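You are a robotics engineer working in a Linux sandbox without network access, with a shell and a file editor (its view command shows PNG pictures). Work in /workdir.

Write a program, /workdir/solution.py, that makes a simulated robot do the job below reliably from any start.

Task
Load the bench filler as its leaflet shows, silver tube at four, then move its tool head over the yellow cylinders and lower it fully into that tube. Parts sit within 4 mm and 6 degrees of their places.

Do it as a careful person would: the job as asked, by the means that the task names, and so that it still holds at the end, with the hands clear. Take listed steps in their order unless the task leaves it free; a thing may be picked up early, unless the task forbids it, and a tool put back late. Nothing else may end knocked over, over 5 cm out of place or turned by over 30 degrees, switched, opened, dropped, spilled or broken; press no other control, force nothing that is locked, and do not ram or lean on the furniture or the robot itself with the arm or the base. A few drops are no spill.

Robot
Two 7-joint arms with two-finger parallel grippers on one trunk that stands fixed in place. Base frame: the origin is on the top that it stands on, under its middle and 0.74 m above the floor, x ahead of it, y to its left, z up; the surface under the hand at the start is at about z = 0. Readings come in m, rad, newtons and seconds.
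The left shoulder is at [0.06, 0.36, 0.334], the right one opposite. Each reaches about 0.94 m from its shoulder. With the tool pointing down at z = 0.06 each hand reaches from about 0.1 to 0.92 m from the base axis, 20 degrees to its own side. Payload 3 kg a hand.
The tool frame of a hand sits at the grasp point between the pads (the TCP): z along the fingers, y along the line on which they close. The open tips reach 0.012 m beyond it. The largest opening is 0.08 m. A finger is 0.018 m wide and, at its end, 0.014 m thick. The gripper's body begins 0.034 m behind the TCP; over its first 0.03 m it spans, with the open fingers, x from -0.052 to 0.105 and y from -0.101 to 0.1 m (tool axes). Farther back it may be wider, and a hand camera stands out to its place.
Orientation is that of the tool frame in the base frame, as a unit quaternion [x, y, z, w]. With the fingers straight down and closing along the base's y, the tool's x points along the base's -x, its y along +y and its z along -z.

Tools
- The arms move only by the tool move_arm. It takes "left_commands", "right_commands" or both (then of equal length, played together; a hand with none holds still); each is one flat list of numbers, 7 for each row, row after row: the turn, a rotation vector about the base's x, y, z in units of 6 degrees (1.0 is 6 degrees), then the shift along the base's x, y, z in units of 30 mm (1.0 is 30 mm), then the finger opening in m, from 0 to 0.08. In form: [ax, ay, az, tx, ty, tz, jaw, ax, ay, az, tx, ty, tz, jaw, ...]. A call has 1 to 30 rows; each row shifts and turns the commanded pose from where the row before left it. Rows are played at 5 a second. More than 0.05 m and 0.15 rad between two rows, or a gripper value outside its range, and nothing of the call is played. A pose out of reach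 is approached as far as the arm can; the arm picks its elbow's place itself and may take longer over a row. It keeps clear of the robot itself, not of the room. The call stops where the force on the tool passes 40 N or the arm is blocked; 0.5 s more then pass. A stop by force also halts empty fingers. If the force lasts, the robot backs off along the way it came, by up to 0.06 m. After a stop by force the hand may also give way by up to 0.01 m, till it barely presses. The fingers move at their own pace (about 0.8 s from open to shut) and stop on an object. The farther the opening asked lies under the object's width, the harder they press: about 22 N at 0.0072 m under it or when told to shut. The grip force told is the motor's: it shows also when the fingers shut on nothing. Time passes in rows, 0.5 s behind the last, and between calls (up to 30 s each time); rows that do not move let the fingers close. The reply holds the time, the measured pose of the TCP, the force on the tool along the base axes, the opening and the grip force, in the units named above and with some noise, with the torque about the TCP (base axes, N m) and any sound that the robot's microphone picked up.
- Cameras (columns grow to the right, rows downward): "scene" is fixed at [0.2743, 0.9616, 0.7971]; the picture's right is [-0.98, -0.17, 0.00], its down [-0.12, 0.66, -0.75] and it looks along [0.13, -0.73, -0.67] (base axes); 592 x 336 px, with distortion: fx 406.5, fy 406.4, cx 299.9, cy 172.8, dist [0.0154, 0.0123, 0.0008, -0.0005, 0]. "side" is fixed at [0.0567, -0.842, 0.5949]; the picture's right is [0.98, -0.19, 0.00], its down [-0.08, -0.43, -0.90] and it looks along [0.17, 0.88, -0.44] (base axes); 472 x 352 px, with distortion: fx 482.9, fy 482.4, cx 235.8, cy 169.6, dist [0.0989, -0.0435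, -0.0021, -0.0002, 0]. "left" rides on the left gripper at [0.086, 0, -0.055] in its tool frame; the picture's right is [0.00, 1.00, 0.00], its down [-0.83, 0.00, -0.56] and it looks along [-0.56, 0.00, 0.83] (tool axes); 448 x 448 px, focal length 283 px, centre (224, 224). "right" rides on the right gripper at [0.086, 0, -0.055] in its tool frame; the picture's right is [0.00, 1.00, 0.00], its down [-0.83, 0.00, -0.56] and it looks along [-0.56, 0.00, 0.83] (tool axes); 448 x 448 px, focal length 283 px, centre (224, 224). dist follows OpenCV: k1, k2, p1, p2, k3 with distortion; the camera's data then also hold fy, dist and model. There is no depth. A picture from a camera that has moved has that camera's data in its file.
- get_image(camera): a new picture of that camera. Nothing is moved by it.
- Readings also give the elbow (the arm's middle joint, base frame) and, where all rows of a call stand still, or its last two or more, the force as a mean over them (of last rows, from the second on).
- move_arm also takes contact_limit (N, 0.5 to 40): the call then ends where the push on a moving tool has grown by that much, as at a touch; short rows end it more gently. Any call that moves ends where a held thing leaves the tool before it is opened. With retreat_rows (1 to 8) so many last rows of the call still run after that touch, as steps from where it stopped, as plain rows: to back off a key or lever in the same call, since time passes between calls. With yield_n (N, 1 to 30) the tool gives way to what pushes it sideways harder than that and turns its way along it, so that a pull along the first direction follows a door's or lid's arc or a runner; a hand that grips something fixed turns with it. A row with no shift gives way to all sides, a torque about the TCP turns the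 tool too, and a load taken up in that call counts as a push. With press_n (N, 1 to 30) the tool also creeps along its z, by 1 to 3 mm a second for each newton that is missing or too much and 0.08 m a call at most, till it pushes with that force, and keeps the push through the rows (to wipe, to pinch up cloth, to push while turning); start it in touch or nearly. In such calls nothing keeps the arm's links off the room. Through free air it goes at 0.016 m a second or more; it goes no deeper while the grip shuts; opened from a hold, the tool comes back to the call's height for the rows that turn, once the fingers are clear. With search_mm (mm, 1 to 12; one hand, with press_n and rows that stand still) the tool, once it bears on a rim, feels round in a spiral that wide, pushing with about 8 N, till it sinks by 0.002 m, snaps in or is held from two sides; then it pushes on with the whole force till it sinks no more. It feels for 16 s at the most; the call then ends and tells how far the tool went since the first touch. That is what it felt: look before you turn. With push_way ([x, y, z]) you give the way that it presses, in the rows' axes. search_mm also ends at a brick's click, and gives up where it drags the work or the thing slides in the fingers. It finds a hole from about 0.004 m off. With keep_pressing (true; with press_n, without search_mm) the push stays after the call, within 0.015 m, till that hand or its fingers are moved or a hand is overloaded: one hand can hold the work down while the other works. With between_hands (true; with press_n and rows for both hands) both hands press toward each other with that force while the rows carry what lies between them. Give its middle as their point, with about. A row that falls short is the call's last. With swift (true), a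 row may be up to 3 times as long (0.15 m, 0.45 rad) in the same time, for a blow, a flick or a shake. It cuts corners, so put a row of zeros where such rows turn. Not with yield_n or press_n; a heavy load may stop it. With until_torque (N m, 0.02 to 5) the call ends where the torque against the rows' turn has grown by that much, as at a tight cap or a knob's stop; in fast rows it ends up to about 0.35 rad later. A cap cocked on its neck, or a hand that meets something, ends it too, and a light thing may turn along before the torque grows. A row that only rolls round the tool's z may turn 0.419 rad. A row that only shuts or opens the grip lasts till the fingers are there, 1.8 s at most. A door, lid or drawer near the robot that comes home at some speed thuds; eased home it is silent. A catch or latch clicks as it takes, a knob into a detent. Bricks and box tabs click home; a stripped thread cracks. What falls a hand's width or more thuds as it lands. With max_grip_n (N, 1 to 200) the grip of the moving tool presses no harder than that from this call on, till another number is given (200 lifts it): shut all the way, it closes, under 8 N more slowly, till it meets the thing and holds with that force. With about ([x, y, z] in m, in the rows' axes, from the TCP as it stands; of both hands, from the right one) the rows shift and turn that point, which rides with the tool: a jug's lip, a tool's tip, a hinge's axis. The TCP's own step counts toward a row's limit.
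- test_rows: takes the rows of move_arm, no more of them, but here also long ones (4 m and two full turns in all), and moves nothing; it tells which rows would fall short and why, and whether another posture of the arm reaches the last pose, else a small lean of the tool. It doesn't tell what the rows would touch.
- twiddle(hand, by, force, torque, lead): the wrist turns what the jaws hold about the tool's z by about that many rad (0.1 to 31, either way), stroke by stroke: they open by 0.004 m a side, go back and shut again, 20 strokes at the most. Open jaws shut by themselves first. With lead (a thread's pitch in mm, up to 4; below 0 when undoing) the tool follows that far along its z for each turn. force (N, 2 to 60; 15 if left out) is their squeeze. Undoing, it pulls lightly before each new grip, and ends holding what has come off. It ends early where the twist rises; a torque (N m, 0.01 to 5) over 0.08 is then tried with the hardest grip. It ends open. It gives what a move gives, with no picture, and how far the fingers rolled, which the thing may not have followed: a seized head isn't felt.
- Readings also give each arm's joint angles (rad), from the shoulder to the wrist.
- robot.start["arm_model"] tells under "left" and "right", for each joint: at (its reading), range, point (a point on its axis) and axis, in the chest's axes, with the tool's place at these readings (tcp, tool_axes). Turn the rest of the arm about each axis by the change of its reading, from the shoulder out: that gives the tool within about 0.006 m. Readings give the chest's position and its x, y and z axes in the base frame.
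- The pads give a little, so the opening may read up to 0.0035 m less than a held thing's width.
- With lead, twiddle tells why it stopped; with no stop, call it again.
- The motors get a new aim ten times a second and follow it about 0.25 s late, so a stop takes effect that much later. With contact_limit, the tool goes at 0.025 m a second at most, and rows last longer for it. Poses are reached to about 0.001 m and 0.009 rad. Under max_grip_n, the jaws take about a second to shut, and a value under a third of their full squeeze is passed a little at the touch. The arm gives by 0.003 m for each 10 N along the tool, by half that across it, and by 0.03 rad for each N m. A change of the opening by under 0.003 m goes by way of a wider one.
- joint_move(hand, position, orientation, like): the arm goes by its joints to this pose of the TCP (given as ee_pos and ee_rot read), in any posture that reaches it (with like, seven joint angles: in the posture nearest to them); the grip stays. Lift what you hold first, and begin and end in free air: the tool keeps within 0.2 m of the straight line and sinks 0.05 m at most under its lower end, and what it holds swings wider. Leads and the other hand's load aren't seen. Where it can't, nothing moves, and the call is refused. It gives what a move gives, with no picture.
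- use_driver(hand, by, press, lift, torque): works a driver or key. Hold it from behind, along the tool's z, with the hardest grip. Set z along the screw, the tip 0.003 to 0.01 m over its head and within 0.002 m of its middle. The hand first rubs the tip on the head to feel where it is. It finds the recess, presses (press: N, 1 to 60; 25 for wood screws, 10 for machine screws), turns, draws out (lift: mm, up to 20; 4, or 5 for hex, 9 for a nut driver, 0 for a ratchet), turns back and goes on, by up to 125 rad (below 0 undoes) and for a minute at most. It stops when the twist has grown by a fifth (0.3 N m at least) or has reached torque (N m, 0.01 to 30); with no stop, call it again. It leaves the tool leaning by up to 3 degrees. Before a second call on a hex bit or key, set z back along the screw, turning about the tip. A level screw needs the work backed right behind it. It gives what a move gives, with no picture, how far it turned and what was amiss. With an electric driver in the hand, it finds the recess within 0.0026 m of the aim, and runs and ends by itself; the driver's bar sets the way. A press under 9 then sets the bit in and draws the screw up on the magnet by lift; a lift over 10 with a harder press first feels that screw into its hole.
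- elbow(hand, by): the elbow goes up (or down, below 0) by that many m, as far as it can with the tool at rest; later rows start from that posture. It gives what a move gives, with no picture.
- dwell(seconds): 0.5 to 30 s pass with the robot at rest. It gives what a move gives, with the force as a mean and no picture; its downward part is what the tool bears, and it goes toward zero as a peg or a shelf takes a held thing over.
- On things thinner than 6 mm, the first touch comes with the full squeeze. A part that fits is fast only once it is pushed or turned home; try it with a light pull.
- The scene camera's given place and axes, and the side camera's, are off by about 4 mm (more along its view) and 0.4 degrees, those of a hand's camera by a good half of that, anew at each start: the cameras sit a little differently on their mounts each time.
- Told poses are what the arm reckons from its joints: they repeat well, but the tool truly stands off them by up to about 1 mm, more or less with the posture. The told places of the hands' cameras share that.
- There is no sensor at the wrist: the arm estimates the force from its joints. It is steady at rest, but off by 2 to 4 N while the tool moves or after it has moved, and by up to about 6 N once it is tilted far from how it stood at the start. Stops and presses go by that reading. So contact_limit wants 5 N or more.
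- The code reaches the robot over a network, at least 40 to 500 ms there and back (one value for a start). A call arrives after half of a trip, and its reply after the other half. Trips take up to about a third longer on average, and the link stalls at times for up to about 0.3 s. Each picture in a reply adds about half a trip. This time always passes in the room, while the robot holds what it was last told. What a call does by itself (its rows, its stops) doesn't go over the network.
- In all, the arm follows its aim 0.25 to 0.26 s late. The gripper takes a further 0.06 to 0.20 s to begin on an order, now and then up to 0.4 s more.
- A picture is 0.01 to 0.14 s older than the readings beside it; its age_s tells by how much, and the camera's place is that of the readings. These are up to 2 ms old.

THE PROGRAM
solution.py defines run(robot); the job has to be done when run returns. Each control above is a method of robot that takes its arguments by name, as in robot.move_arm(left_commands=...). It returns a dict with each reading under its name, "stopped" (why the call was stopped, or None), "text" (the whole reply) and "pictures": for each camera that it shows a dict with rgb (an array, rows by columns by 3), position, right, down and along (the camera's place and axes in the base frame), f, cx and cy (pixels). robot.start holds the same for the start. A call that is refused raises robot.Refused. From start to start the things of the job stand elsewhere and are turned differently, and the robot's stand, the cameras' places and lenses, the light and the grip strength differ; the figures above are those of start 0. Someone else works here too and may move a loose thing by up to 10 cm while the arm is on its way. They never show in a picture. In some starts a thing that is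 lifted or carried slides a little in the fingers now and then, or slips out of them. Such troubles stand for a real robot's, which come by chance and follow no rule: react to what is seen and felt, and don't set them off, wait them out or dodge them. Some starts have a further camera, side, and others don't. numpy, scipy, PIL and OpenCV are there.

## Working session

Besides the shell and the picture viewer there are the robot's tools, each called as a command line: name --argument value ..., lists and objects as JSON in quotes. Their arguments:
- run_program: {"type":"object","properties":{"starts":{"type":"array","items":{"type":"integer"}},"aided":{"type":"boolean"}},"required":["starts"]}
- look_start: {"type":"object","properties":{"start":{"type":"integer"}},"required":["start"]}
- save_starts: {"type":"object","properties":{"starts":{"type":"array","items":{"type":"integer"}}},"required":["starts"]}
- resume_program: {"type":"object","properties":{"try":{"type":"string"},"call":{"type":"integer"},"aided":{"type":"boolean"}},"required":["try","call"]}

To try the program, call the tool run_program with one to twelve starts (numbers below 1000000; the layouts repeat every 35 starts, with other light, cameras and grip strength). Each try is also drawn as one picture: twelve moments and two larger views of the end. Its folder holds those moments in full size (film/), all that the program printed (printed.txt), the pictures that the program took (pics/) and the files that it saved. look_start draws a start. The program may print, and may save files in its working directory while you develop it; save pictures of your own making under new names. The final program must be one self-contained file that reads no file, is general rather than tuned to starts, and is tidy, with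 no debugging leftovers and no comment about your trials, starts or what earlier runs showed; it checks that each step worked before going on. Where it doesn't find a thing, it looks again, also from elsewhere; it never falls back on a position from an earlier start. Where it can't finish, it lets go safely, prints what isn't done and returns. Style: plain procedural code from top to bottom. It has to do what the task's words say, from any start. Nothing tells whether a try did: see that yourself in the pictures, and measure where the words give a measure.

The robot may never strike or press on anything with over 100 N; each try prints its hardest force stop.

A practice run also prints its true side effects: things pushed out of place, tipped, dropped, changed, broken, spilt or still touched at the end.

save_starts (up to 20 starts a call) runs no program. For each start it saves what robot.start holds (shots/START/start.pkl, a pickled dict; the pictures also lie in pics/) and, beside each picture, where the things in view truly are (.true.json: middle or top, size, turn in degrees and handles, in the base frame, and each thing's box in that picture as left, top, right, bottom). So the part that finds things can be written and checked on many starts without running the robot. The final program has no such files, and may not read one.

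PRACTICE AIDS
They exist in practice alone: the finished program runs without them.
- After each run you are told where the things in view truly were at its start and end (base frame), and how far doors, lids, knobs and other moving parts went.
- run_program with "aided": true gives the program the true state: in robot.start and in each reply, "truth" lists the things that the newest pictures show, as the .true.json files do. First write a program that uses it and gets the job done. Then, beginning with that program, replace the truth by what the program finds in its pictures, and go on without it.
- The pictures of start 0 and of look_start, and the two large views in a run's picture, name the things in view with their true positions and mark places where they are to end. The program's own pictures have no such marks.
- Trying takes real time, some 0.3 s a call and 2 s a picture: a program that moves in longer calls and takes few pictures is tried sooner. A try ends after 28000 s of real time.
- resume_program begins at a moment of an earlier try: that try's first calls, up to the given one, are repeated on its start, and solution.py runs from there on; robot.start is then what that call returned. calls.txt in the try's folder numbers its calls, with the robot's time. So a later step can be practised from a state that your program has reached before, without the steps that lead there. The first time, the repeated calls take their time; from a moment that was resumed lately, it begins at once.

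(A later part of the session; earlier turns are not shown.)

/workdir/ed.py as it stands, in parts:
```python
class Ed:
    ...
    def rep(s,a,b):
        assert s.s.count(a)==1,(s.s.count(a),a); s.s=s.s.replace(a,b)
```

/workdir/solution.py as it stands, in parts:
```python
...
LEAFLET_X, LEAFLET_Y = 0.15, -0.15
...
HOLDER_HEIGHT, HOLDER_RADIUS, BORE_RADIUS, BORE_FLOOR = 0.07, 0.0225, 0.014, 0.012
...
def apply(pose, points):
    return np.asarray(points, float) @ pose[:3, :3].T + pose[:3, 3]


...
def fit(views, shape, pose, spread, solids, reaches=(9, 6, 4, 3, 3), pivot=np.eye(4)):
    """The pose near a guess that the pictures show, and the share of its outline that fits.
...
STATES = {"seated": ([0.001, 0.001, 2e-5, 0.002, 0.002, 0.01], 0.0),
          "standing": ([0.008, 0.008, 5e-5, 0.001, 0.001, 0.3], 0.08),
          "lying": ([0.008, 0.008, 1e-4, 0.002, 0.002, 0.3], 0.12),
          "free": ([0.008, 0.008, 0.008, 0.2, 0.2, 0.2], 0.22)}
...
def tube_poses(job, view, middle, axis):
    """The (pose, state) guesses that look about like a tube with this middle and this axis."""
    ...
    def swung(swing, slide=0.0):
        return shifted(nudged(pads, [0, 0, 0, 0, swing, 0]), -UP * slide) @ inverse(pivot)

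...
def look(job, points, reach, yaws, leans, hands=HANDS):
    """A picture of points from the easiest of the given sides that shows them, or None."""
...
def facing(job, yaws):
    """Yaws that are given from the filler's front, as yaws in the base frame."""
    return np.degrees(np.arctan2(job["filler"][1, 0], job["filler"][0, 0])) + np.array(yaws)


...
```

```bash
cd /workdir && grep -v '#DBG' src/f_find.py
```

```text
# ---------------------------------------------------------------- finding the parts

HEIGHT = {"holder": HOLDER_HEIGHT, "tube": TUBE_HEIGHT}
INSIDE = {"holder": lathe((0.022, 0.008), (0.015, 0.03), (0.015, 0.045), (0.015, 0.06))[::5],
          "tube": lathe(*[(0.005, z) for z in np.linspace(0.01, 0.11, 11)])[::10]}
LYING = {"holder": frame(UP * 0.025, turn(1, np.pi / 2 + 0.09)) @ frame(-UP * HOLDER_HEIGHT / 2),
         "tube": frame(UP * TUBE_RADIUS, turn(1, np.pi / 2)) @ frame(-UP * TUBE_HEIGHT / 2)}
FLOORS = {"rack": RACK_TOP, "tray": NEST_RIM, "strip": NEST_FLOOR, "plate": PLATE_TOP}
LIKELY, SURE, CERTAIN = 0.4, 0.48, 0.7
DULLEST_SILVER, GLOSSY, BRIGHTEST_BLACK = 0.62, 0.7, 0.77
END_FOR_END = frame(UP * TUBE_HEIGHT, turn(0, np.pi))

# For each way that a part may rest: how far it may be off a guess, and its score's handicap.
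STATES = {"seated": ([0.001, 0.001, 2e-5, 0.002, 0.002, 0.01], 0.0),
          "standing": ([0.008, 0.008, 5e-5, 0.001, 0.001, 0.3], 0.08),
          "lying": ([0.008, 0.008, 1e-4, 0.002, 0.002, 0.3], 0.12),
          "free": ([0.008, 0.008, 0.008, 0.2, 0.2, 0.2], 0.22)}

# For a held part: its shape, how far it may be off, and by how much equal fits may differ.
HELD = {"holder": ("holder", [0.004, 0.0007, 0.005, 0.015, 0.1, 0.05], 0.0),
        "tube": ("held tube", [0.001, 0.0005, 0.005, 0.008, 0.1, 0.05], 0.08)}
SLIGHT_SWINGS = (0, -0.05, 0.05, -0.13, 0.13, -0.28, 0.28)
WIDE_SWINGS = np.outer(np.arange(0.4, 1.7, 0.14), (-1, 1)).ravel()

# The room that a tube takes in a picture, with its nearest shadow.
HALO = lathe(*[(TUBE_RADIUS + 0.003, z) for z in np.linspace(-0.003, TUBE_HEIGHT + 0.003, 12)])[::3]


def parts_of(job, kind):
    return [part for part in job["parts"] if part["kind"] == kind]


def is_known(job, part):
    return any(other is part for other in job["parts"])


def forget(job, part):
    job["parts"] = [other for other in job["parts"] if other is not part]
    job["last seen"] = middle_of(part["kind"], part["pose"])


def middle_of(kind, pose):
    return apply(pose, UP * HEIGHT[kind] / 2)


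def seat(filler, kind, nest):
    return filler @ frame((0, NEST_Y[nest], NEST_FLOOR + BORE_FLOOR * (kind == "tube")))


def rack_slots(job):
    return [job["filler"] @ frame((RACK_X + k * RACK_PITCH, RACK_Y, RACK_FLOOR))
            for k in range(-2, 3)]


def sockets(job, kind):
    """All places that are made for a part to stand in."""
    return [seat(job["filler"], kind, nest) for nest in NEST_Y] + rack_slots(job) * (kind == "tube")


def aligned(kind, target, pose):
    """The target, turned about its axis as near to the pose as the part's symmetry allows."""
    rot = target[:3, :3].T @ pose[:3, :3]
    spin = np.arctan2(rot[1, 0] - rot[0, 1], rot[0, 0] + rot[1, 1])
    if kind == "holder":
        spin = np.round(spin / (np.pi / 2)) * np.pi / 2
    return target @ frame(rot=turn(2, spin))


def nests_for(part):
    return [nest for nest in NEST_Y
            if part["kind"] == "holder" or part["silver"] == (nest == SILVER_NEST)]


def seated_at(job, part):
    """The nest in which a part sits as it should, or None."""
    for nest in nests_for(part):
        place = aligned(part["kind"], seat(job["filler"], part["kind"], nest), part["pose"])
        shift, swing = difference(place, part["pose"])
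        if length(shift[:2]) < 0.0045 and abs(shift[2]) < 0.002 and length(swing) < 0.07:
            return nest
    return None


def loose(job, kind):
    return [part for part in parts_of(job, kind) if seated_at(job, part) is None]


def unfilled(job, kind):
    return sorted(set(NEST_Y) - {seated_at(job, part) for part in parts_of(job, kind)})


def part_at(job, kind, pose):
    """The known part that takes up a place, or None."""
    for part in parts_of(job, kind):
        if distance(part_solids(part)[0], middle_of(kind, pose)) < 0.35 * WIDTH[kind]:
            return part
    return None


def in_front(job, views, points, without=()):
    """The solids that may hide some of a part near the points."""
    lines = np.array([np.linspace(view["pose"][:3, 3], points, 25, axis=-2) for view in views])
    return [solid for solid in scenery(job, ["hoses", *without])
            if np.any(distance(solid, lines) < np.linspace(0.02, 0.09, 25))]


def shows(view, kind, pose, solids, share):
    """Whether a part would lie within the picture, with that share of it unhidden."""
    points = apply(pose, INSIDE[kind])
    return (in_picture(view, project(view, points)).all()
            and visible(view, points, solids).mean() > share)


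def shine(views, pose, solids):
    """The brightness of a tube's side against that of its surroundings."""
    light = []
    for view in views:
        side = unit(apply(inverse(pose), view["pose"][:3, 3]) * [1, 1, 0]) * TUBE_RADIUS
        points = apply(pose, np.vstack([turn(2, (-0.6, 0, 0.6)) @ side + UP * z
                                        for z in np.linspace(0.008, 0.105, 14)]))
        pixels = project(view, points[visible(view, points, solids)])
        light += list(sample(view["light"], pixels) / view["white"])
    return np.median(light or [0])


def on_table(job, point):
    return -0.14 < point[0] < WALL_X + 0.02 and -1.1 < apply(inverse(job["filler"]), point)[1] < 0.85


def floor_at(job, point):
    """The height of the table under a point, or of the rack, tray or plate that stands there."""
    solids, low = filler_solids(job), point * [1, 1, 0] + UP * 0.004
    return next((top for name, top in FLOORS.items() if distance(solids[name], low) < 0), 0.0)


def over_floor(job, view, pixel, height):
    """The first point on a line of sight that is no more than a height over the floor there."""
    for floor in FLOORS.values():
        point = on_level(view, pixel, floor + height)
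        if floor_at(job, point) >= floor:
            return point
    return on_level(view, pixel, height)


def unrest(kind, pose, solids):
    """By how far a part would be sunk into something, or be unborne on one side of its middle."""
    body = part_balls(kind, pose)
    gap = np.min([body[:, 2]] + [distance(s, body[:, :3]) for s in solids], axis=0) - body[:, 3]
    along = (body[:, :2] - middle_of(kind, pose)[:2]) @ unit(pose[:2, 2])
    return max(-0.004 - gap.min(), gap[along > -0.015].min(), gap[along < 0.015].min())


def shoulder(view, pose, solids):
    """How much more the gloss breaks at a tube's shoulder than near its foot, from -1 to 1."""
    side = turn(2, np.linspace(-1, 1, 9)) @ unit(apply(inverse(pose), view["pose"][:3, 3]) * [1, 1, 0])
    heights = np.arange(0.083, 0.104, 0.0015)
    points = apply(pose, 0.012 * side + np.array([heights, TUBE_HEIGHT - heights])[..., None, None] * UP)
    light = sample(view["light"], project(view, points))
    breaks = np.abs(light[:, 2:] - light[:, :-2]).mean(axis=2).max(axis=1) + 0.01
    top, foot = np.where([visible(view, row[::4, 4], solids).all() for row in points], breaks, 0.05)
    return np.clip(np.log(top / foot), -1, 1)


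def judge(views, kind, guess, state, solids):
    """A part near a guess, as far off it as its state allows, with a score of up to 1."""
    spread, handicap = STATES[state]
    middle = middle_of(kind, guess)
    reach = max((spread[0] + 0.003) * views[0]["f"] / length(middle - views[0]["pose"][:3, 3]), 5)
    shape = "sunk holder" if (kind, state) == ("holder", "seated") else kind
    if kind == "tube" and state != "seated" and shine(views, guess, solids) > GLOSSY:
        shape = "glossy tube"
    pose, share = fit(views, shape, guess, spread, solids, (*np.geomspace(reach, 4, 4), 3, 3),
                      inverse(guess) @ frame(middle))
    inside = apply(pose, INSIDE[kind])
    yellow = np.concatenate([sample(view["yellow"], project(view, inside[visible(view, inside, solids)]))
                             for view in views]) > HUE + 0.07
    share *= np.sum(yellow == (kind == "holder")) / max(len(yellow), 0.3 * len(inside))
    if state != "seated":
        share *= (min(1, 0.6 + 0.5 * len(yellow) / len(inside))
                  - np.interp(unrest(kind, pose, solids), (0.002, 0.01), (0, 0.4)))
    if kind == "tube":
        share += 0.1 * np.mean([shoulder(view, pose, solids) for view in views])
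    return {"kind": kind, "pose": pose, "state": state, "score": share - handicap / len(views) ** 0.5}


def best_of(views, kind, guesses, solids):
    """The part that fits best of (pose, state) guesses; a good fit spares the unlikelier states."""
    best = None
    for guess, state in sorted(guesses, key=lambda guess: STATES[guess[1]][1]):
        if not best or state == best["state"] or best["score"] < 1 - 1.7 * STATES[state][1] / len(views) ** 0.5:
            part = judge(views, kind, guess, state, solids)
            if not best or part["score"] > best["score"]:
                best = part
    return best


def locate(job, views, kind, guesses, solids):
    """The part that fits the pictures best at the place of some guesses."""
    near = [(socket, "seated") for socket in sockets(job, kind)
            if length(middle_of(kind, socket) - middle_of(kind, guesses[0][0])) < 0.03]
    part = best_of(views, kind, near + [guess for guess in guesses if guess[1] != "seated"], solids)
    middle = middle_of(kind, part["pose"])
    flat = frame((*middle[:2], floor_at(job, middle)),
                 turn(2, np.arctan2(part["pose"][1, 2], part["pose"][0, 2]))) @ LYING[kind]
    if abs(tilt(part["pose"]) - tilt(flat)) < 0.1 and abs(middle - middle_of(kind, flat))[2] < 0.004:
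        part.update(pose=flat, state="lying")
    return part


def laid(kind, middle, heading, lean):
    """The pose of a part whose axis leans from the upright toward a heading."""
    return frame(middle, turn(2, heading) @ turn(1, lean)) @ frame(-UP * HEIGHT[kind] / 2)


def paint(image, view, points, value):
    """Fills the piece of the image that points span."""
    if len(points):
        cv2.fillConvexPoly(image, cv2.convexHull(project(view, points).astype(np.int32)), value)


def is_new(job, part):
    """Whether a part isn't known yet, nor a doubtful one that has been sought there in vain."""
    kind, pose = part["kind"], part["pose"]
    doubted = any(length(middle_of(kind, pose) - place) < 0.005 for place in job["disproved"])
    return not part_at(job, kind, pose) and (not doubted or kind == "holder" and part["score"] > CERTAIN)


def holder_poses(job, view, pixel):
    """The (pose, state) guesses for a holder whose middle is seen at a pixel."""
    return [(laid("holder", over_floor(job, view, pixel, height), heading, lean), state)
            for state, lean, height, headings in (("standing", 0, 0.035, (0, 30, 60)),
                                                  ("lying", 1.66, 0.025, range(0, 360, 30)),
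                                                  ("free", 0.15, 0.035, range(0, 360, 90)),
                                                  ("free", 1.57, 0.025, range(0, 360, 30)),
                                                  ("free", 0.7, 0.035, range(0, 360, 45)))
            for heading in np.radians(headings)]


def holder_guesses(job, view):
    """The guesses for each yellow patch that no known holder accounts for."""
    mask = np.uint8(ndimage.binary_fill_holes(view["yellow"] > HUE + 0.07))
    for _ in range(8):
        for part, corners in itertools.product(parts_of(job, "holder"), HOLDER_PIECES):
            paint(mask, view, apply(part["pose"], corners * [1.1, 1.1, 1]), 0)
        depth = cv2.distanceTransform(np.pad(mask, 1), cv2.DIST_L2, 5)[1:-1, 1:-1]
        pixel = peaks_of(cv2.GaussianBlur(depth, (0, 0), 3), 3, 1)[0]
        point = on_level(view, pixel, HOLDER_HEIGHT / 2)
        radius = depth[pixel[1], pixel[0]]
        if radius < 5:
            return
        cv2.circle(mask, pixel.tolist(), int(1.5 * radius), 0, -1)
        if radius * length(point - view["pose"][:3, 3]) / view["f"] > 0.015 and on_table(job, point):
            yield holder_poses(job, view, pixel)


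def find_holders(job, view):
    """Adds the holders that the picture shows and that are not known yet."""
    for guesses in holder_guesses(job, view):
        solids = in_front(job, [view], middle_of("holder", guesses[0][0]))
        guesses = [(pose, state) for pose, state in guesses
                   if not part_at(job, "holder", pose) and shows(view, "holder", pose, solids, 0.3)]
        part = guesses and locate(job, [view], "holder", guesses, solids)
        if (part and part["score"] > SURE and is_new(job, part)
                and shows(view, "holder", part["pose"], solids, 0.3)):
            job["parts"].append({**part, "name": next(job["names"]), "views": []})


def compared(view, before):
    """The view with what has changed since an earlier one from there: above 0 where it has."""
    corners = block((100, 350), (200, 400), [0])[:, :2]
    warp = cv2.getPerspectiveTransform(np.float32(corners),
                                       np.float32(project(view, on_level(before, corners, 0.03))))
    old = cv2.warpPerspective(before["colour"], warp, view["light"].shape[::-1],
                              borderMode=cv2.BORDER_REPLICATE)
    exposure = np.median(view["colour"] / (old + 1e-3))
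    old, new = np.minimum([old * exposure, view["colour"]], min(exposure, 1) * np.sqrt(2))
    change = np.maximum(new - cv2.dilate(old, None), cv2.erode(old, None) - new).max(axis=2)
    change = np.log(np.maximum(cv2.GaussianBlur(np.maximum(change, 0), (0, 0), 2.5), 0.02) / 0.04)
    return {**view, "change": change}


def unexplained(job, view):
    """The view without the changes at places where a known tube is or was."""
    change, bare = view["change"].copy(), {**job, "parts": parts_of(job, "holder")}
    for pose in rack_slots(job) + [tube["pose"] for tube in parts_of(job, "tube")]:
        points = apply(pose, HALO)
        covered = hidden(view["pose"][:3, 3], points, in_front(bare, [view], middle_of("tube", pose)))
        paint(change, view, points[~covered], 0)
    return {**view, "change": change}


def novelty(views, points, solids):
    """For each point, how strongly the pictures tell that a tube has come to lie round it."""
    flat = points.reshape(-1, 3)
    room = np.min([flat[:, 2]] + [distance(solid, flat) for solid in solids], axis=0)
    change = sum(sample(view["change"], project(view, flat)) * visible(view, flat, solids)
                 for view in views)
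    return (change - 300 * np.clip(TUBE_RADIUS - 0.002 - room, 0, 0.015)).reshape(points.shape[:-1])


def trace(job, views, middle, solids):
    """The middle and the axis of the tube-long line near a point along which most has changed."""
    axis, random = np.zeros(3), job["random"]
    for swing, along, aside in ((1, 0.05, 0), (0.3, 0.025, 0.005), (0.15, 0.012, 0.003), (0.06, 0.006, 0.002)):
        axes = unit(axis + random.normal(0, swing, (400, 3)))
        middles = middle + axes * random.uniform(-along, along, (400, 1)) + random.normal(0, aside, (400, 3))
        lines = np.linspace(middles - 0.052 * axes, middles + 0.052 * axes, 9)
        best = np.argmax(novelty(views, lines, solids).sum(axis=0))
        middle, axis = middles[best], axes[best]
    return middle, axis


def tube_poses(job, view, middle, axis):
    """The (pose, state) guesses that look about like a tube with this middle and this axis."""
    sight, pixel = unit(middle - view["pose"][:3, 3]), project(view, middle)
    low, level = over_floor(job, view, pixel, TUBE_RADIUS), np.cross(np.cross(axis, sight), UP)
    tries = [(middle, axis, "free"), (middle, -axis, "free"), (low, level, "lying"), (low, -level, "lying"),
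             (over_floor(job, view, pixel, TUBE_HEIGHT / 2), UP, "standing")]
    return [(laid("tube", point, np.arctan2(y, x), np.arctan2(np.hypot(x, y), z)), state)
            for point, (x, y, z), state in tries]


def tube_places(job, views):
    """(middle, axis, is a socket) where a tube may be: free sockets, then where most has changed."""
    for socket in sockets(job, "tube")[::-1]:
        if not part_at(job, "tube", socket):
            yield middle_of("tube", socket), UP, True
    views = [unexplained(job, view) for view in views]
    seeds = np.vstack([on_level(view, peaks, height) for view in views
                       for peaks in [peaks_of(view["change"], 11, 20)]
                       for height in np.arange(TUBE_RADIUS, 0.16, 0.006)])
    promise = novelty(views, seeds, in_front(job, views, seeds[::40]))
    for _ in range(10):
        if promise.max() > 0.5:
            seed = seeds[np.argmax(promise)]
            middle, axis = trace(job, views, seed, in_front(job, views, seed))
            line = np.linspace(middle - axis * TUBE_HEIGHT / 2, middle + axis * TUBE_HEIGHT / 2, 12)
            promise[length(seeds[:, None] - np.vstack([line, seed])).min(axis=1) < 0.025] = 0
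            yield middle, axis, False


def tube_at(job, views, middle, axis, is_socket):
    """The tube that fits best at a place, in the pictures that show it most plainly, or None."""
    def plainness(view):
        sight = middle - view["pose"][:3, 3]
        share = visible(view, middle + np.outer(np.linspace(-0.05, 0.05, 12), axis), solids).mean()
        return share * (0.3 + length(np.cross(unit(sight), axis))) / length(sight)

    solids = in_front(job, views, middle)
    views = [view for view in sorted(views, key=plainness, reverse=True)[:4] if plainness(view) > 0.5]
    if not views:
        return None
    guesses = tube_poses(job, views[0], middle, axis)
    tube = locate(job, views, "tube", guesses[:1] if is_socket else guesses, solids)
    for along in ([0], (-0.02, -0.01, 0.01, 0.02)):
        if tube["state"] != "seated" and 0.3 < tube["score"] < 0.88:
            middle, axis = middle_of("tube", tube["pose"]), tube["pose"][:3, 2]
            guesses = [guess for shift in along for guess in tube_poses(job, views[0], middle + shift * axis, axis)
                       if shift == 0 or guess[1] == tube["state"]]
            tube = max(tube, locate(job, views, "tube", guesses, solids), key=lambda tube: tube["score"])
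    return {**tube, "views": views, "shine": shine(views, tube["pose"], solids)}


def find_tubes(job, views):
    """Adds the missing tubes that the lookouts' pictures show; returns whether all are certain."""
    shades, found = [tube["silver"] for tube in parts_of(job, "tube")], []
    least = DULLEST_SILVER if shades.count(False) == len(NEST_Y) - 1 else 0
    most = BRIGHTEST_BLACK if any(shades) else np.inf
    while len(shades + found) < len(NEST_Y):
        tubes = []
        for tube in filter(None, (tube_at(job, views, *place) for place in tube_places(job, views))):
            if tube["score"] > LIKELY and is_new(job, tube):
                tube.update(name=next(job["names"]), silver=False)
                tube["score"] -= 0.2 * (not least < tube["shine"] < most)
                tubes.append(tube)
                if tube["score"] > CERTAIN:
                    break
        if not tubes:
            break
        found.append(max(tubes, key=lambda tube: tube["score"]))
        job["parts"].append(found[-1])
    complete = len(shades + found) == len(NEST_Y)
    if found and not any(shades):
        brightest = max(found, key=lambda tube: min(tube["shine"], 0.85) + 0.1 * tube["score"])
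        brightest["silver"] = bool(complete or brightest["shine"] > BRIGHTEST_BLACK)
    return complete and all(tube["score"] > CERTAIN and len(tube["views"]) > 1 for tube in found)


def review(job, view, parts):
    """Measures anew those of the parts that should be in plain view, or forgets them."""
    for part in parts:
        kind, pose, state = part["kind"], part["pose"], part["state"]
        views = [view] + part["views"] * (state != "seated")
        solids = in_front(job, views, middle_of(kind, pose), [part["name"]])
        if not shows(view, kind, pose, solids, 0.45):
            continue
        if state == "seated" and seated_at(job, part):
            if judge(views, kind, pose, state, solids)["score"] > LIKELY:
                continue
        guesses = [(pose, state), (pose, "free")]
        if kind == "holder":
            guesses += holder_poses(job, view, project(view, middle_of(kind, pose)))
        elif len(views) > 1:
            guesses.append((pose @ END_FOR_END, state))
        found = locate(job, views, kind, guesses, solids)
        unmoved = kind == "holder" and length(middle_of(kind, found["pose"]) - middle_of(kind, pose)) < 0.004
        if found["score"] + 0.2 * unmoved > (SURE if len(views) == 1 else LIKELY):
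            part.update(found)
        else:
            forget(job, part)
            job["disproved"].append(job["last seen"])


def fit_held(job, view, kind, pose, tcp):
    """A held part's pose, where it may have slid or swung between the pads.

    Of fits that are about as good, the one that assumes the least swing is taken.
    """
    def swung(swing, slide=0.0):
        return shifted(nudged(pads, [0, 0, 0, 0, swing, 0]), -UP * slide) @ inverse(pivot)

    shape, spread, as_good = HELD[kind]
    axes = np.column_stack([np.cross(tcp[:3, 1], pose[:3, 2]), tcp[:3, 1], pose[:3, 2]])
    pads = frame(tcp[:3, 3], Rotation.from_matrix(axes).as_matrix())
    solids, pivot = in_front(job, [view], middle_of(kind, pose)), inverse(pose) @ pads
    fits = [fit([view], shape, pose, [2e-4, 2e-4, 0.002, 0.002, 0.002, 0.01], solids, (6, 4, 3, 3), pivot)]
    for swings, handicap in [(SLIGHT_SWINGS, 0)] + [(WIDE_SWINGS, 0.05)] * (kind == "tube"):
        for slide, swing in itertools.product((0, 0.006, 0.014), swings):
            found, share = fit([view], shape, swung(swing, slide), spread, solids, (16, 11, 7, 4, 3, 3), pivot)
            fits.append((found, share - handicap))
        best = max(share for _, share in fits)
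        if best > CERTAIN:
            break
    found = fits[0][0] if fits[0][1] > best - as_good else next(f for f, share in fits if share > best - 0.02)
    return found if best > 0.35 else pose
```

```bash
cd /workdir && grep -n "BORE_RADIUS" src/*.py; python - <<'E'
from ed import Ed
with Ed('a_head') as e:
    e.rep('HOLDER_HEIGHT, HOLDER_RADIUS, BORE_RADIUS, BORE_FLOOR = 0.07, 0.0225, 0.014, 0.012','HOLDER_HEIGHT, HOLDER_RADIUS, BORE_FLOOR = 0.07, 0.0225, 0.012')
with Ed('f_find') as e:
    e.rep('''        if not best or state == best["state"] or best["score"] < 1 - 1.7 * STATES[state][1] / len(views) ** 0.5:
''','''        enough = 1 - 1.7 * STATES[state][1] / len(views) ** 0.5
        if not best or state == best["state"] or best["score"] < enough:
''')
    e.rep('''    for swing, along, aside in ((1, 0.05, 0), (0.3, 0.025, 0.005), (0.15, 0.012, 0.003), (0.06, 0.006, 0.002)):
''','''    for swing, along, aside in ((1, 0.05, 0), (0.3, 0.025, 0.005), (0.15, 0.012, 0.003),
                                (0.06, 0.006, 0.002)):
''')
    e.rep('''            guesses = [guess for shift in along for guess in tube_poses(job, views[0], middle + shift * axis, axis)
''','''            guesses = [guess for shift in along
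                       for guess in tube_poses(job, views[0], middle + shift * axis, axis)
''')
    e.rep('''            found, share = fit([view], shape, swung(swing, slide), spread, solids, (16, 11, 7, 4, 3, 3), pivot)
''','''            found, share = fit([view], shape, swung(swing, slide), spread, solids,
                               (16, 11, 7, 4, 3, 3), pivot)
''')
with Ed('g_main') as e:
    e.rep('''        view = look(job, apply(job["filler"], (LEAFLET_X - 0.04, LEAFLET_Y, 0)), 0.52, facing(job, yaws), [-25])
''','''        view = look(job, apply(job["filler"], (LEAFLET_X - 0.04, LEAFLET_Y, 0)), 0.52,
                    facing(job, yaws), [-25])
''')
E
./mk.sh final; python unused.py; grep -v '#DBG' src/d_plan.py; cp solution.py final_v1.py
```

```text
src/a_head.py:33:HOLDER_HEIGHT, HOLDER_RADIUS, BORE_RADIUS, BORE_FLOOR = 0.07, 0.0225, 0.014, 0.012
2206 solution.py
unused top ['run']
long []
# ---------------------------------------------------------------- choosing grips

GRIP_HEIGHT = {"holder": 0.058, "tube": 0.102}
LOWER_GRIPS = {"holder": [0.03], "tube": [0.058, 0.014]}
WIDTH = {"holder": 2 * HOLDER_RADIUS, "tube": 0.025}
PICK_JAW = {"holder": 0.06, "tube": 0.042}
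PUT_JAW = {"holder": 0.06, "tube": 0.04}
ENTRY = {"holder": 0.014, "tube": 0.068}
HOME = {"holder": 0.002, "tube": 0.006}
LEAST_RISE = {"holder": 0.04, "tube": 0.07}
RISE = {"holder": 0.05, "tube": 0.085}
HARD = 5.0
SPINS = np.arange(0, 360, 15)
SYMMETRY = {"holder": 90, "tube": 15}
STROKES = np.arange(0, 0.125, 0.01)
GRID = 0.005

# Degrees between the fingers and a lying part; at the blind ones the camera looks along it.
LEANS, BLIND_LEANS = (-90, -30, 0, 20, 35, 45, 55, 65, 90), (-75, -60)

# Where the foot of a carried tube can pass the head: x in the filler's frame, and height.
GATES = ((-0.115, 0.13), (-0.095, 0.175), (-0.115, 0.175), (-0.095, 0.205), (-0.07, 0.24),
         (-0.06, 0.28))


def wariness(job, hand, poses, q):
    """A cost for each tool pose and posture that is like one in which a move has failed."""
    cost = np.zeros(len(q))
    for arm, failed in job["trouble"]:
        pose = tool_at(job, arm, failed)
        alike = np.abs(np.sum(poses * pose, axis=1)[:, :3]).min(axis=1) > 0.98
        apart = (links(q)[0][4] - links(failed)[0][4]) * [1, 1, 0.3]
        cost += 1.5 * alike * (length((poses - pose)[:, :3, 3] * [1, 1, 0.1]) < 0.015)
        cost += 1.5 * (arm == hand) * np.exp(-(length(apart) / 0.05) ** 2)
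    return cost


def stances(job, hand, poses, solids, jaw, sweep=None):
    """Free postures for any of the tool poses: for each, the pose's index, its angles, its cost."""
    index, found = [], [np.zeros((0, 7))]
    for k in np.flatnonzero(hand_gaps(hand, poses, solids, jaw) > 0.002):
        q = postures(job, hand, poses[k])
        q = q[strain(job, q) < strain(job, q[:1]) + 1.5]
        q = q[np.sort(np.unique(np.round(q[:, [2, 4]] / 0.45), axis=0, return_index=True)[1])][:12]
        index += [k] * len(q)
        found.append(q)
    index, q = np.array(index, int), np.vstack(found)
    if not len(q):
        return index, q, np.zeros(0)
    gap = clearance(job, hand, q, solids, jaw, sweep=sweep)
    cost = strain(job, q) + 4 * np.maximum(0, 1 - gap / 0.014) ** 2 + 0.5 * (1 - gap / 0.03) ** 2
    wary = wariness(job, hand, np.array(poses)[index], q)
    free = (gap > 0.002) & (wary < HARD)
    return index[free], q[free], (cost + wary)[free]


def is_free(job, hand, pose, jaw, without=()):
    """Whether the arm can take the tool from where it is to a pose nearby and has room there."""
    track = follow(job, hand, joints(job, hand), [pose])
    return (track is not None and clearance(job, hand, track, obstacles(job, hand, without), jaw,
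                                            sweep=UP * 0.03)[0] > 0)


def cheapest(plans):
    return min(filter(None, plans), key=lambda plan: plan["cost"], default=None)


def plan_pick(job, part, target):
    """The easiest way to take a part so that it can go to the target, or None."""
    kind, options, plans = part["kind"], [], []
    sweep = UP * LEAST_RISE[kind]
    standing, to_lie = tilt(part["pose"]) < 0.3, bool(tilt(target) > 1)
    leans = range(-30, 31, 10) if standing else LEANS + BLIND_LEANS * (kind == "holder" or to_lie)
    source = shifted(part["pose"], UP * 0.004 * (not standing))
    heights = [GRIP_HEIGHT[kind]] + LOWER_GRIPS[kind] * to_lie
    for hand, lean, height in itertools.product(HANDS, leans, heights):
        solids = obstacles(job, hand, [part["name"]])
        grips = [frame(UP * height, pointing(spin, lean)) for spin in SPINS]
        i, from_q, from_cost = stances(job, hand, source @ grips, solids, PICK_JAW[kind], sweep)
        if not len(i):
            continue
        j, to_q, to_cost = stances(job, hand, target @ grips, solids, PUT_JAW[kind], sweep)
        if not len(j):
            continue
        onward = to_cost + 0.3 * length(from_q[:, None] - to_q)
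        onward[(SPINS[i, None] - SPINS[j]) % SYMMETRY[kind] != 0] = np.inf
        cost = (from_cost + onward.min(axis=1) + standing * max(-lean / 60, lean / 25)
                + 0.8 * (lean in BLIND_LEANS) + 0.6 * (hand != job["busy"]))
        options += [(cost[k], hand, source @ grips[i[k]], from_q[k])
                    for k in np.argsort(cost)[:5] if np.isfinite(cost[k])]
    for cost, hand, pose, q in sorted(options, key=lambda option: option[0]):
        if plans and cheapest(plans)["cost"] <= cost:
            break
        hover = above(job, hand, q, PICK_JAW[kind], LEAST_RISE[kind], RISE[kind])
        if hover is not None:
            plans.append({"part": part, "target": target, "hand": hand, "pose": pose, "hover": hover,
                          "cost": cost + max(0, strain(job, hover) - strain(job, q)) / 3})
    return cheapest(plans)


def plan_hovers(job, hand, poses, jaw, least, most, without=()):
    """(cost, hand, tool pose, posture above it) for the easiest of the tool poses."""
    index, q, cost = stances(job, hand, poses, obstacles(job, hand, without), jaw, UP * least)
    cost = cost + 0.3 * length(q - joints(job, hand)) + 0.6 * (hand != job["busy"])
    options = [(cost[k], hand, poses[index[k]], above(job, hand, q[k], jaw, least, most))
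               for k in np.argsort(cost)[:8]]
    return [option for option in options if option[3] is not None]


def plan_put(job, hand, part, target):
    """The hovers from which the held part can be lowered on to the target."""
    kind = part["kind"]
    poses = [target @ frame(rot=turn(2, np.radians(spin))) @ inverse(part["grip"])
             for spin in range(0, 360, SYMMETRY[kind])]
    return plan_hovers(job, hand, poses, PUT_JAW[kind], LEAST_RISE[kind], RISE[kind])


def plan_bypass(job, hand, part, target):
    """A short free chain of postures that takes a held part past the head to a hover, or none.

    A way that is high, or over the filler, counts more than a low one over the bare table.
    """
    def price(chain):
        path = links(np.linspace(chain[:-1], chain[1:], 4))[0][6] * MIRROR[hand] + job["shoulder"][hand]
        x, _, z = np.moveaxis(apply(inverse(head), (path[1:] + path[:-1]) / 2), -1, 0)
        return (np.sum(length(np.diff(path, axis=0)) * (1 + 2 * (x > LABEL_X)) * z / 0.25)
                + 0.03 * length(np.diff(chain, axis=0)).sum())

    @functools.cache
    def is_clear(a, b):
        return leg_is_free(job, hand, np.array(a), np.array(b), solids, load, 0.014)

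    def beside(q, *shift):
        return follow(job, hand, q, [shifted(tool_at(job, hand, q), head[:3, :3] @ shift)])

    start, jaw = joints(job, hand), opening(job, hand)
    head = job["filler"] @ frame((0, job["carriage"], 0))
    if not (inverse(head) @ target)[1, 3] < 0 < (inverse(head) @ tool(job, hand))[1, 3] - 0.04:
        return []
    solids = obstacles(job, hand) + arm_solids(job, OTHER[hand])
    load, hovers = part_balls(part["kind"], part["grip"]), plan_put(job, hand, part, target)
    poses = [head @ frame((x, 0, z), turn(2, np.radians(spin))) @ inverse(part["grip"])
             for x, z in GATES for spin in SPINS]
    _, gates, cost = stances(job, hand, poses, solids, jaw)
    if not hovers or not len(gates):
        return []
    forward = min(0, -0.07 - (inverse(head) @ tool(job, hand))[0, 3])
    lifts = [[start]] + [[start, beside(start, *shift)] for shift in (
        (0, 0, 0.04), (0, 0, 0.09), (0, 0, 0.14), (0, 0, 0.19), (forward, 0, 0.04), (forward, 0.03, 0.1))]
    chains = []
    for k in np.flatnonzero(clearance(job, hand, gates, solids, jaw, load) > 0.014):
        ease, _, _, hover = min(hovers, key=lambda option: option[0] + length(option[3] - gates[k]))
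        before, after = beside(gates[k], 0, 0.06, 0), beside(gates[k], 0, -0.07, 0)
        for pieces in itertools.product(lifts, ([gates[k]], [gates[k], after], [before, after]),
                                        ([hover], [beside(hover, -0.1, 0.04, 0.025), hover])):
            if all(stop is not None for stop in sum(pieces, [])):
                chain = np.vstack(sum(pieces, []))
                chains.append((price(chain) + 0.02 * (cost[k] + ease + len(chain)), chain))
    for _, chain in sorted(chains, key=lambda option: option[0]):
        if all(is_clear(tuple(a), tuple(b)) for a, b in zip(chain, chain[1:])):
            return chain[1:]
    return []


def way_to_open(job, part, points):
    """For each of the points, how far the part would have to be pushed from there to open table."""
    def room(*heights):
        taken = [distance(solid, cells + UP * z) < 0
                 for solid in scenery(job, [part["name"]]) for z in heights]
        return GRID * ndimage.distance_transform_edt(~np.any(taken, axis=0))

    cells = np.moveaxis(np.mgrid[-0.15:WALL_X + 0.02:GRID, -0.7:1.1:GRID, 0:1][..., 0], 0, -1)
    along = apply(inverse(job["filler"]), cells)[..., 1]
    body = part_balls(part["kind"], part["pose"])
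    is_open = ((room(0.06, 0.21) > 0.12) & (room(0.003) > 0.06) & (cells[..., 0] > 0.15)
               & (along < RACK_Y))
    for shoulder in job["shoulder"].values():
        is_open &= length((cells - shoulder)[..., :2]) > 0.27
    toll = np.where(room(max(np.min(body[:, 2] - body[:, 3]), 0) + 0.004) > GRID, GRID, 20 * GRID)
    toll += 5 * GRID * (distance(filler_solids(job)["rail"], cells + UP * 0.06) < 0.02)
    for place in job["dead ends"]:
        toll += 4 * GRID * (length((cells - place)[..., :2]) < 0.025)
    far = np.where(is_open, 0.0, 2.0)
    for _ in range(200):
        far = np.minimum(far, cv2.erode(far, cv2.getStructuringElement(cv2.MORPH_CROSS, (3, 3))) + toll)
    return sample(far, (points - cells[0, 0])[..., 1::-1] / GRID)


def push_lines(job, part):
    """(way of the part, way of the fingers, free strokes) for pushes along and across a part.

    An edge beside the part may guide it straight, and a slanted push at its end swings it out.
    """
    middle, lines, standing = middle_of(part["kind"], part["pose"]), [], tilt(part["pose"]) < 0.3
    axis = (inverse(job["filler"]) @ part["pose"])[:3, 2]
    heading = np.pi / 4 if standing else np.arctan2(axis[1], axis[0])
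    askew = (heading + np.pi / 4) % (np.pi / 2) - np.pi / 4
    for swing, quarter in itertools.product([0] + [-askew] * bool(standing or 0.03 < abs(askew) < 0.45),
                                            range(4)):
        body = part_balls(part["kind"], frame(middle, turn(2, swing)) @ frame(-middle) @ part["pose"])
        way = job["filler"][:3, :3] @ turn(2, heading + swing + quarter * np.pi / 2)[:, 0]
        gap = gaps(body[:, :3] + UP * 0.002 + STROKES[:, None, None] * way, body[:, 3],
                   scenery(job, [part["name"]]))
        count = np.cumprod(gap > min(gap[0], 0) - 0.003).sum()
        lines += [(way, turn(2, np.radians(slant)) @ way, count if slant == 0 else min(count, 8))
                  for slant in ([0] if standing or quarter % 2 else [0, -30, 30]) if count > 3]
    return lines


def push_poses(hand, part, way, stroke, solids):
    """Tool poses just behind a part, and for each how much of the stroke has room for the hand."""
    across, span = np.cross(UP, way), abs(np.cross(UP, way) @ part["pose"][:3, 2]) * HEIGHT[part["kind"]]
    rots = [pointing(np.degrees(np.arctan2(way[1], way[0])) + yaw, lean) @ turn(0, roll)
            for yaw in range(0, 360, 30) for lean in range(-50, 70, 10)
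            for roll in ([0, -0.35, 0.35] if lean % 30 == 0 else [0])]
    starts = []
    for aside in np.array([0, -1, 1]) * max(0.005, 0.3 * span):
        line = middle_of(part["kind"], part["pose"]) + across * aside - way * np.mgrid[0:0.1:100j][:, None]
        edge = line[np.argmax(np.min([distance(s, line) for s in part_solids(part)], axis=0) > 0)]
        starts += [edge - 0.011 * way + UP * up for up in (0.001, 0.008, 0.013)]
    poses = np.array([frame(start, rot) @ frame(-UP * 0.005) for start in starts for rot in rots])
    close = np.arange(len(poses))
    for _ in range(10):
        close = close[hand_gaps(hand, poses[close], part_solids(part), 0) < 0.003]
        poses[close, :3, 3] -= 0.003 * way
    free, going = np.zeros(len(poses), int), np.delete(np.arange(len(poses)), close)
    for shift in stroke:
        going = going[hand_gaps(hand, frame(shift) @ poses[going], solids, 0) > 0.002]
        free[going] += 1
    best = free.reshape(len(starts), -1).argmax(axis=0) * len(rots) + np.arange(len(rots))
    best = best[free[best] > 2]
    return poses[best], free[best]


def push_stances(job, hand, part, way, stroke):
    """(cost, tool pose, hover, share of the stroke) for ways to push a part with shut fingers."""
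    solids, options = obstacles(job, hand, [part["name"]]), []
    poses, free = push_poses(hand, part, way, stroke, solids)
    index, q, cost = stances(job, hand, poses, solids, 0, UP * 0.06)
    cost += (2 * np.abs(poses[index, :3, 0] @ way * (poses[index, :3, 1] @ way))
             + 40 * (poses[index, 2, 3] - middle_of(part["kind"], part["pose"])[2]))
    for k in np.argsort(cost - 0.5 * free[index])[:20]:
        pose, track = poses[index[k]], [q[k]]
        for shift in stroke[1:free[index[k]]]:
            step = follow(job, hand, track[-1], [shifted(pose, shift)])
            if step is None or clearance(job, hand, step, solids, 0)[0] < 0.002:
                break
            track.append(step[0])
        hover = above(job, hand, q[k], 0, 0.06, 0.06)
        if hover is not None and len(track) > 2:
            options.append((cost[k], pose, hover, len(track)))
            if len(track) == free[index[k]]:
                break
    return options


def grip_ease(job, part, shift):
    """From 0 to 1, how easily a part could be gripped after a shift, with the head out of the way."""
    moved = {**part, "pose": shifted(part["pose"], shift)}
    along = apply(inverse(job["filler"]), middle_of(part["kind"], moved["pose"]))[1]
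    place = max(CARRIAGE_HOME, CARRIAGE_ASIDE, key=lambda y: abs(y - along))
    plan = plan_pick({**job, "carriage": place}, moved, moved["pose"])
    return np.clip(1.5 - plan["cost"] / HARD, 0, 1) if plan else 0.0


def plan_push(job, part):
    """The push that best frees a part for a grip, or takes it toward open table, or None."""
    lines, plans = push_lines(job, part), []
    shifts = np.reshape([STROKES[:, None] * (way + slanted) / 2 for way, slanted, _ in lines],
                        (-1, len(STROKES), 3))
    far = way_to_open(job, part, middle_of(part["kind"], part["pose"]) + shifts)
    gains = [(row - STROKES * (0.1 + length(way - slanted) / 4))[:count]
             for row, (way, slanted, count) in zip(np.minimum(far[:, :1] - far, 1.5 * STROKES), lines)]
    for gain, (way, slanted, count) in zip(gains, lines):
        for k in range(4, count * np.allclose(way, slanted), 4):
            gain[k] += 0.15 * grip_ease(job, part, STROKES[k] * way)
    for gain, (way, slanted, _) in sorted(zip(gains, lines), key=lambda pair: -pair[0].max()):
        stroke = STROKES[:4 + np.argmax(gain[3:]), None] * slanted
        for hand in HANDS * bool(gain.max() > (cheapest(plans)["gain"] if plans else 0)):
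            plans += [{"part": part, "way": stroke[count - 1], "hand": hand, "pose": pose,
                       "hover": hover, "gain": gain[count - 1], "cost": cost - 50 * gain[count - 1]}
                      for cost, pose, hover, count in push_stances(job, hand, part, way, stroke)
                      if gain[count - 1] > 0]
    return cheapest(plans)
```

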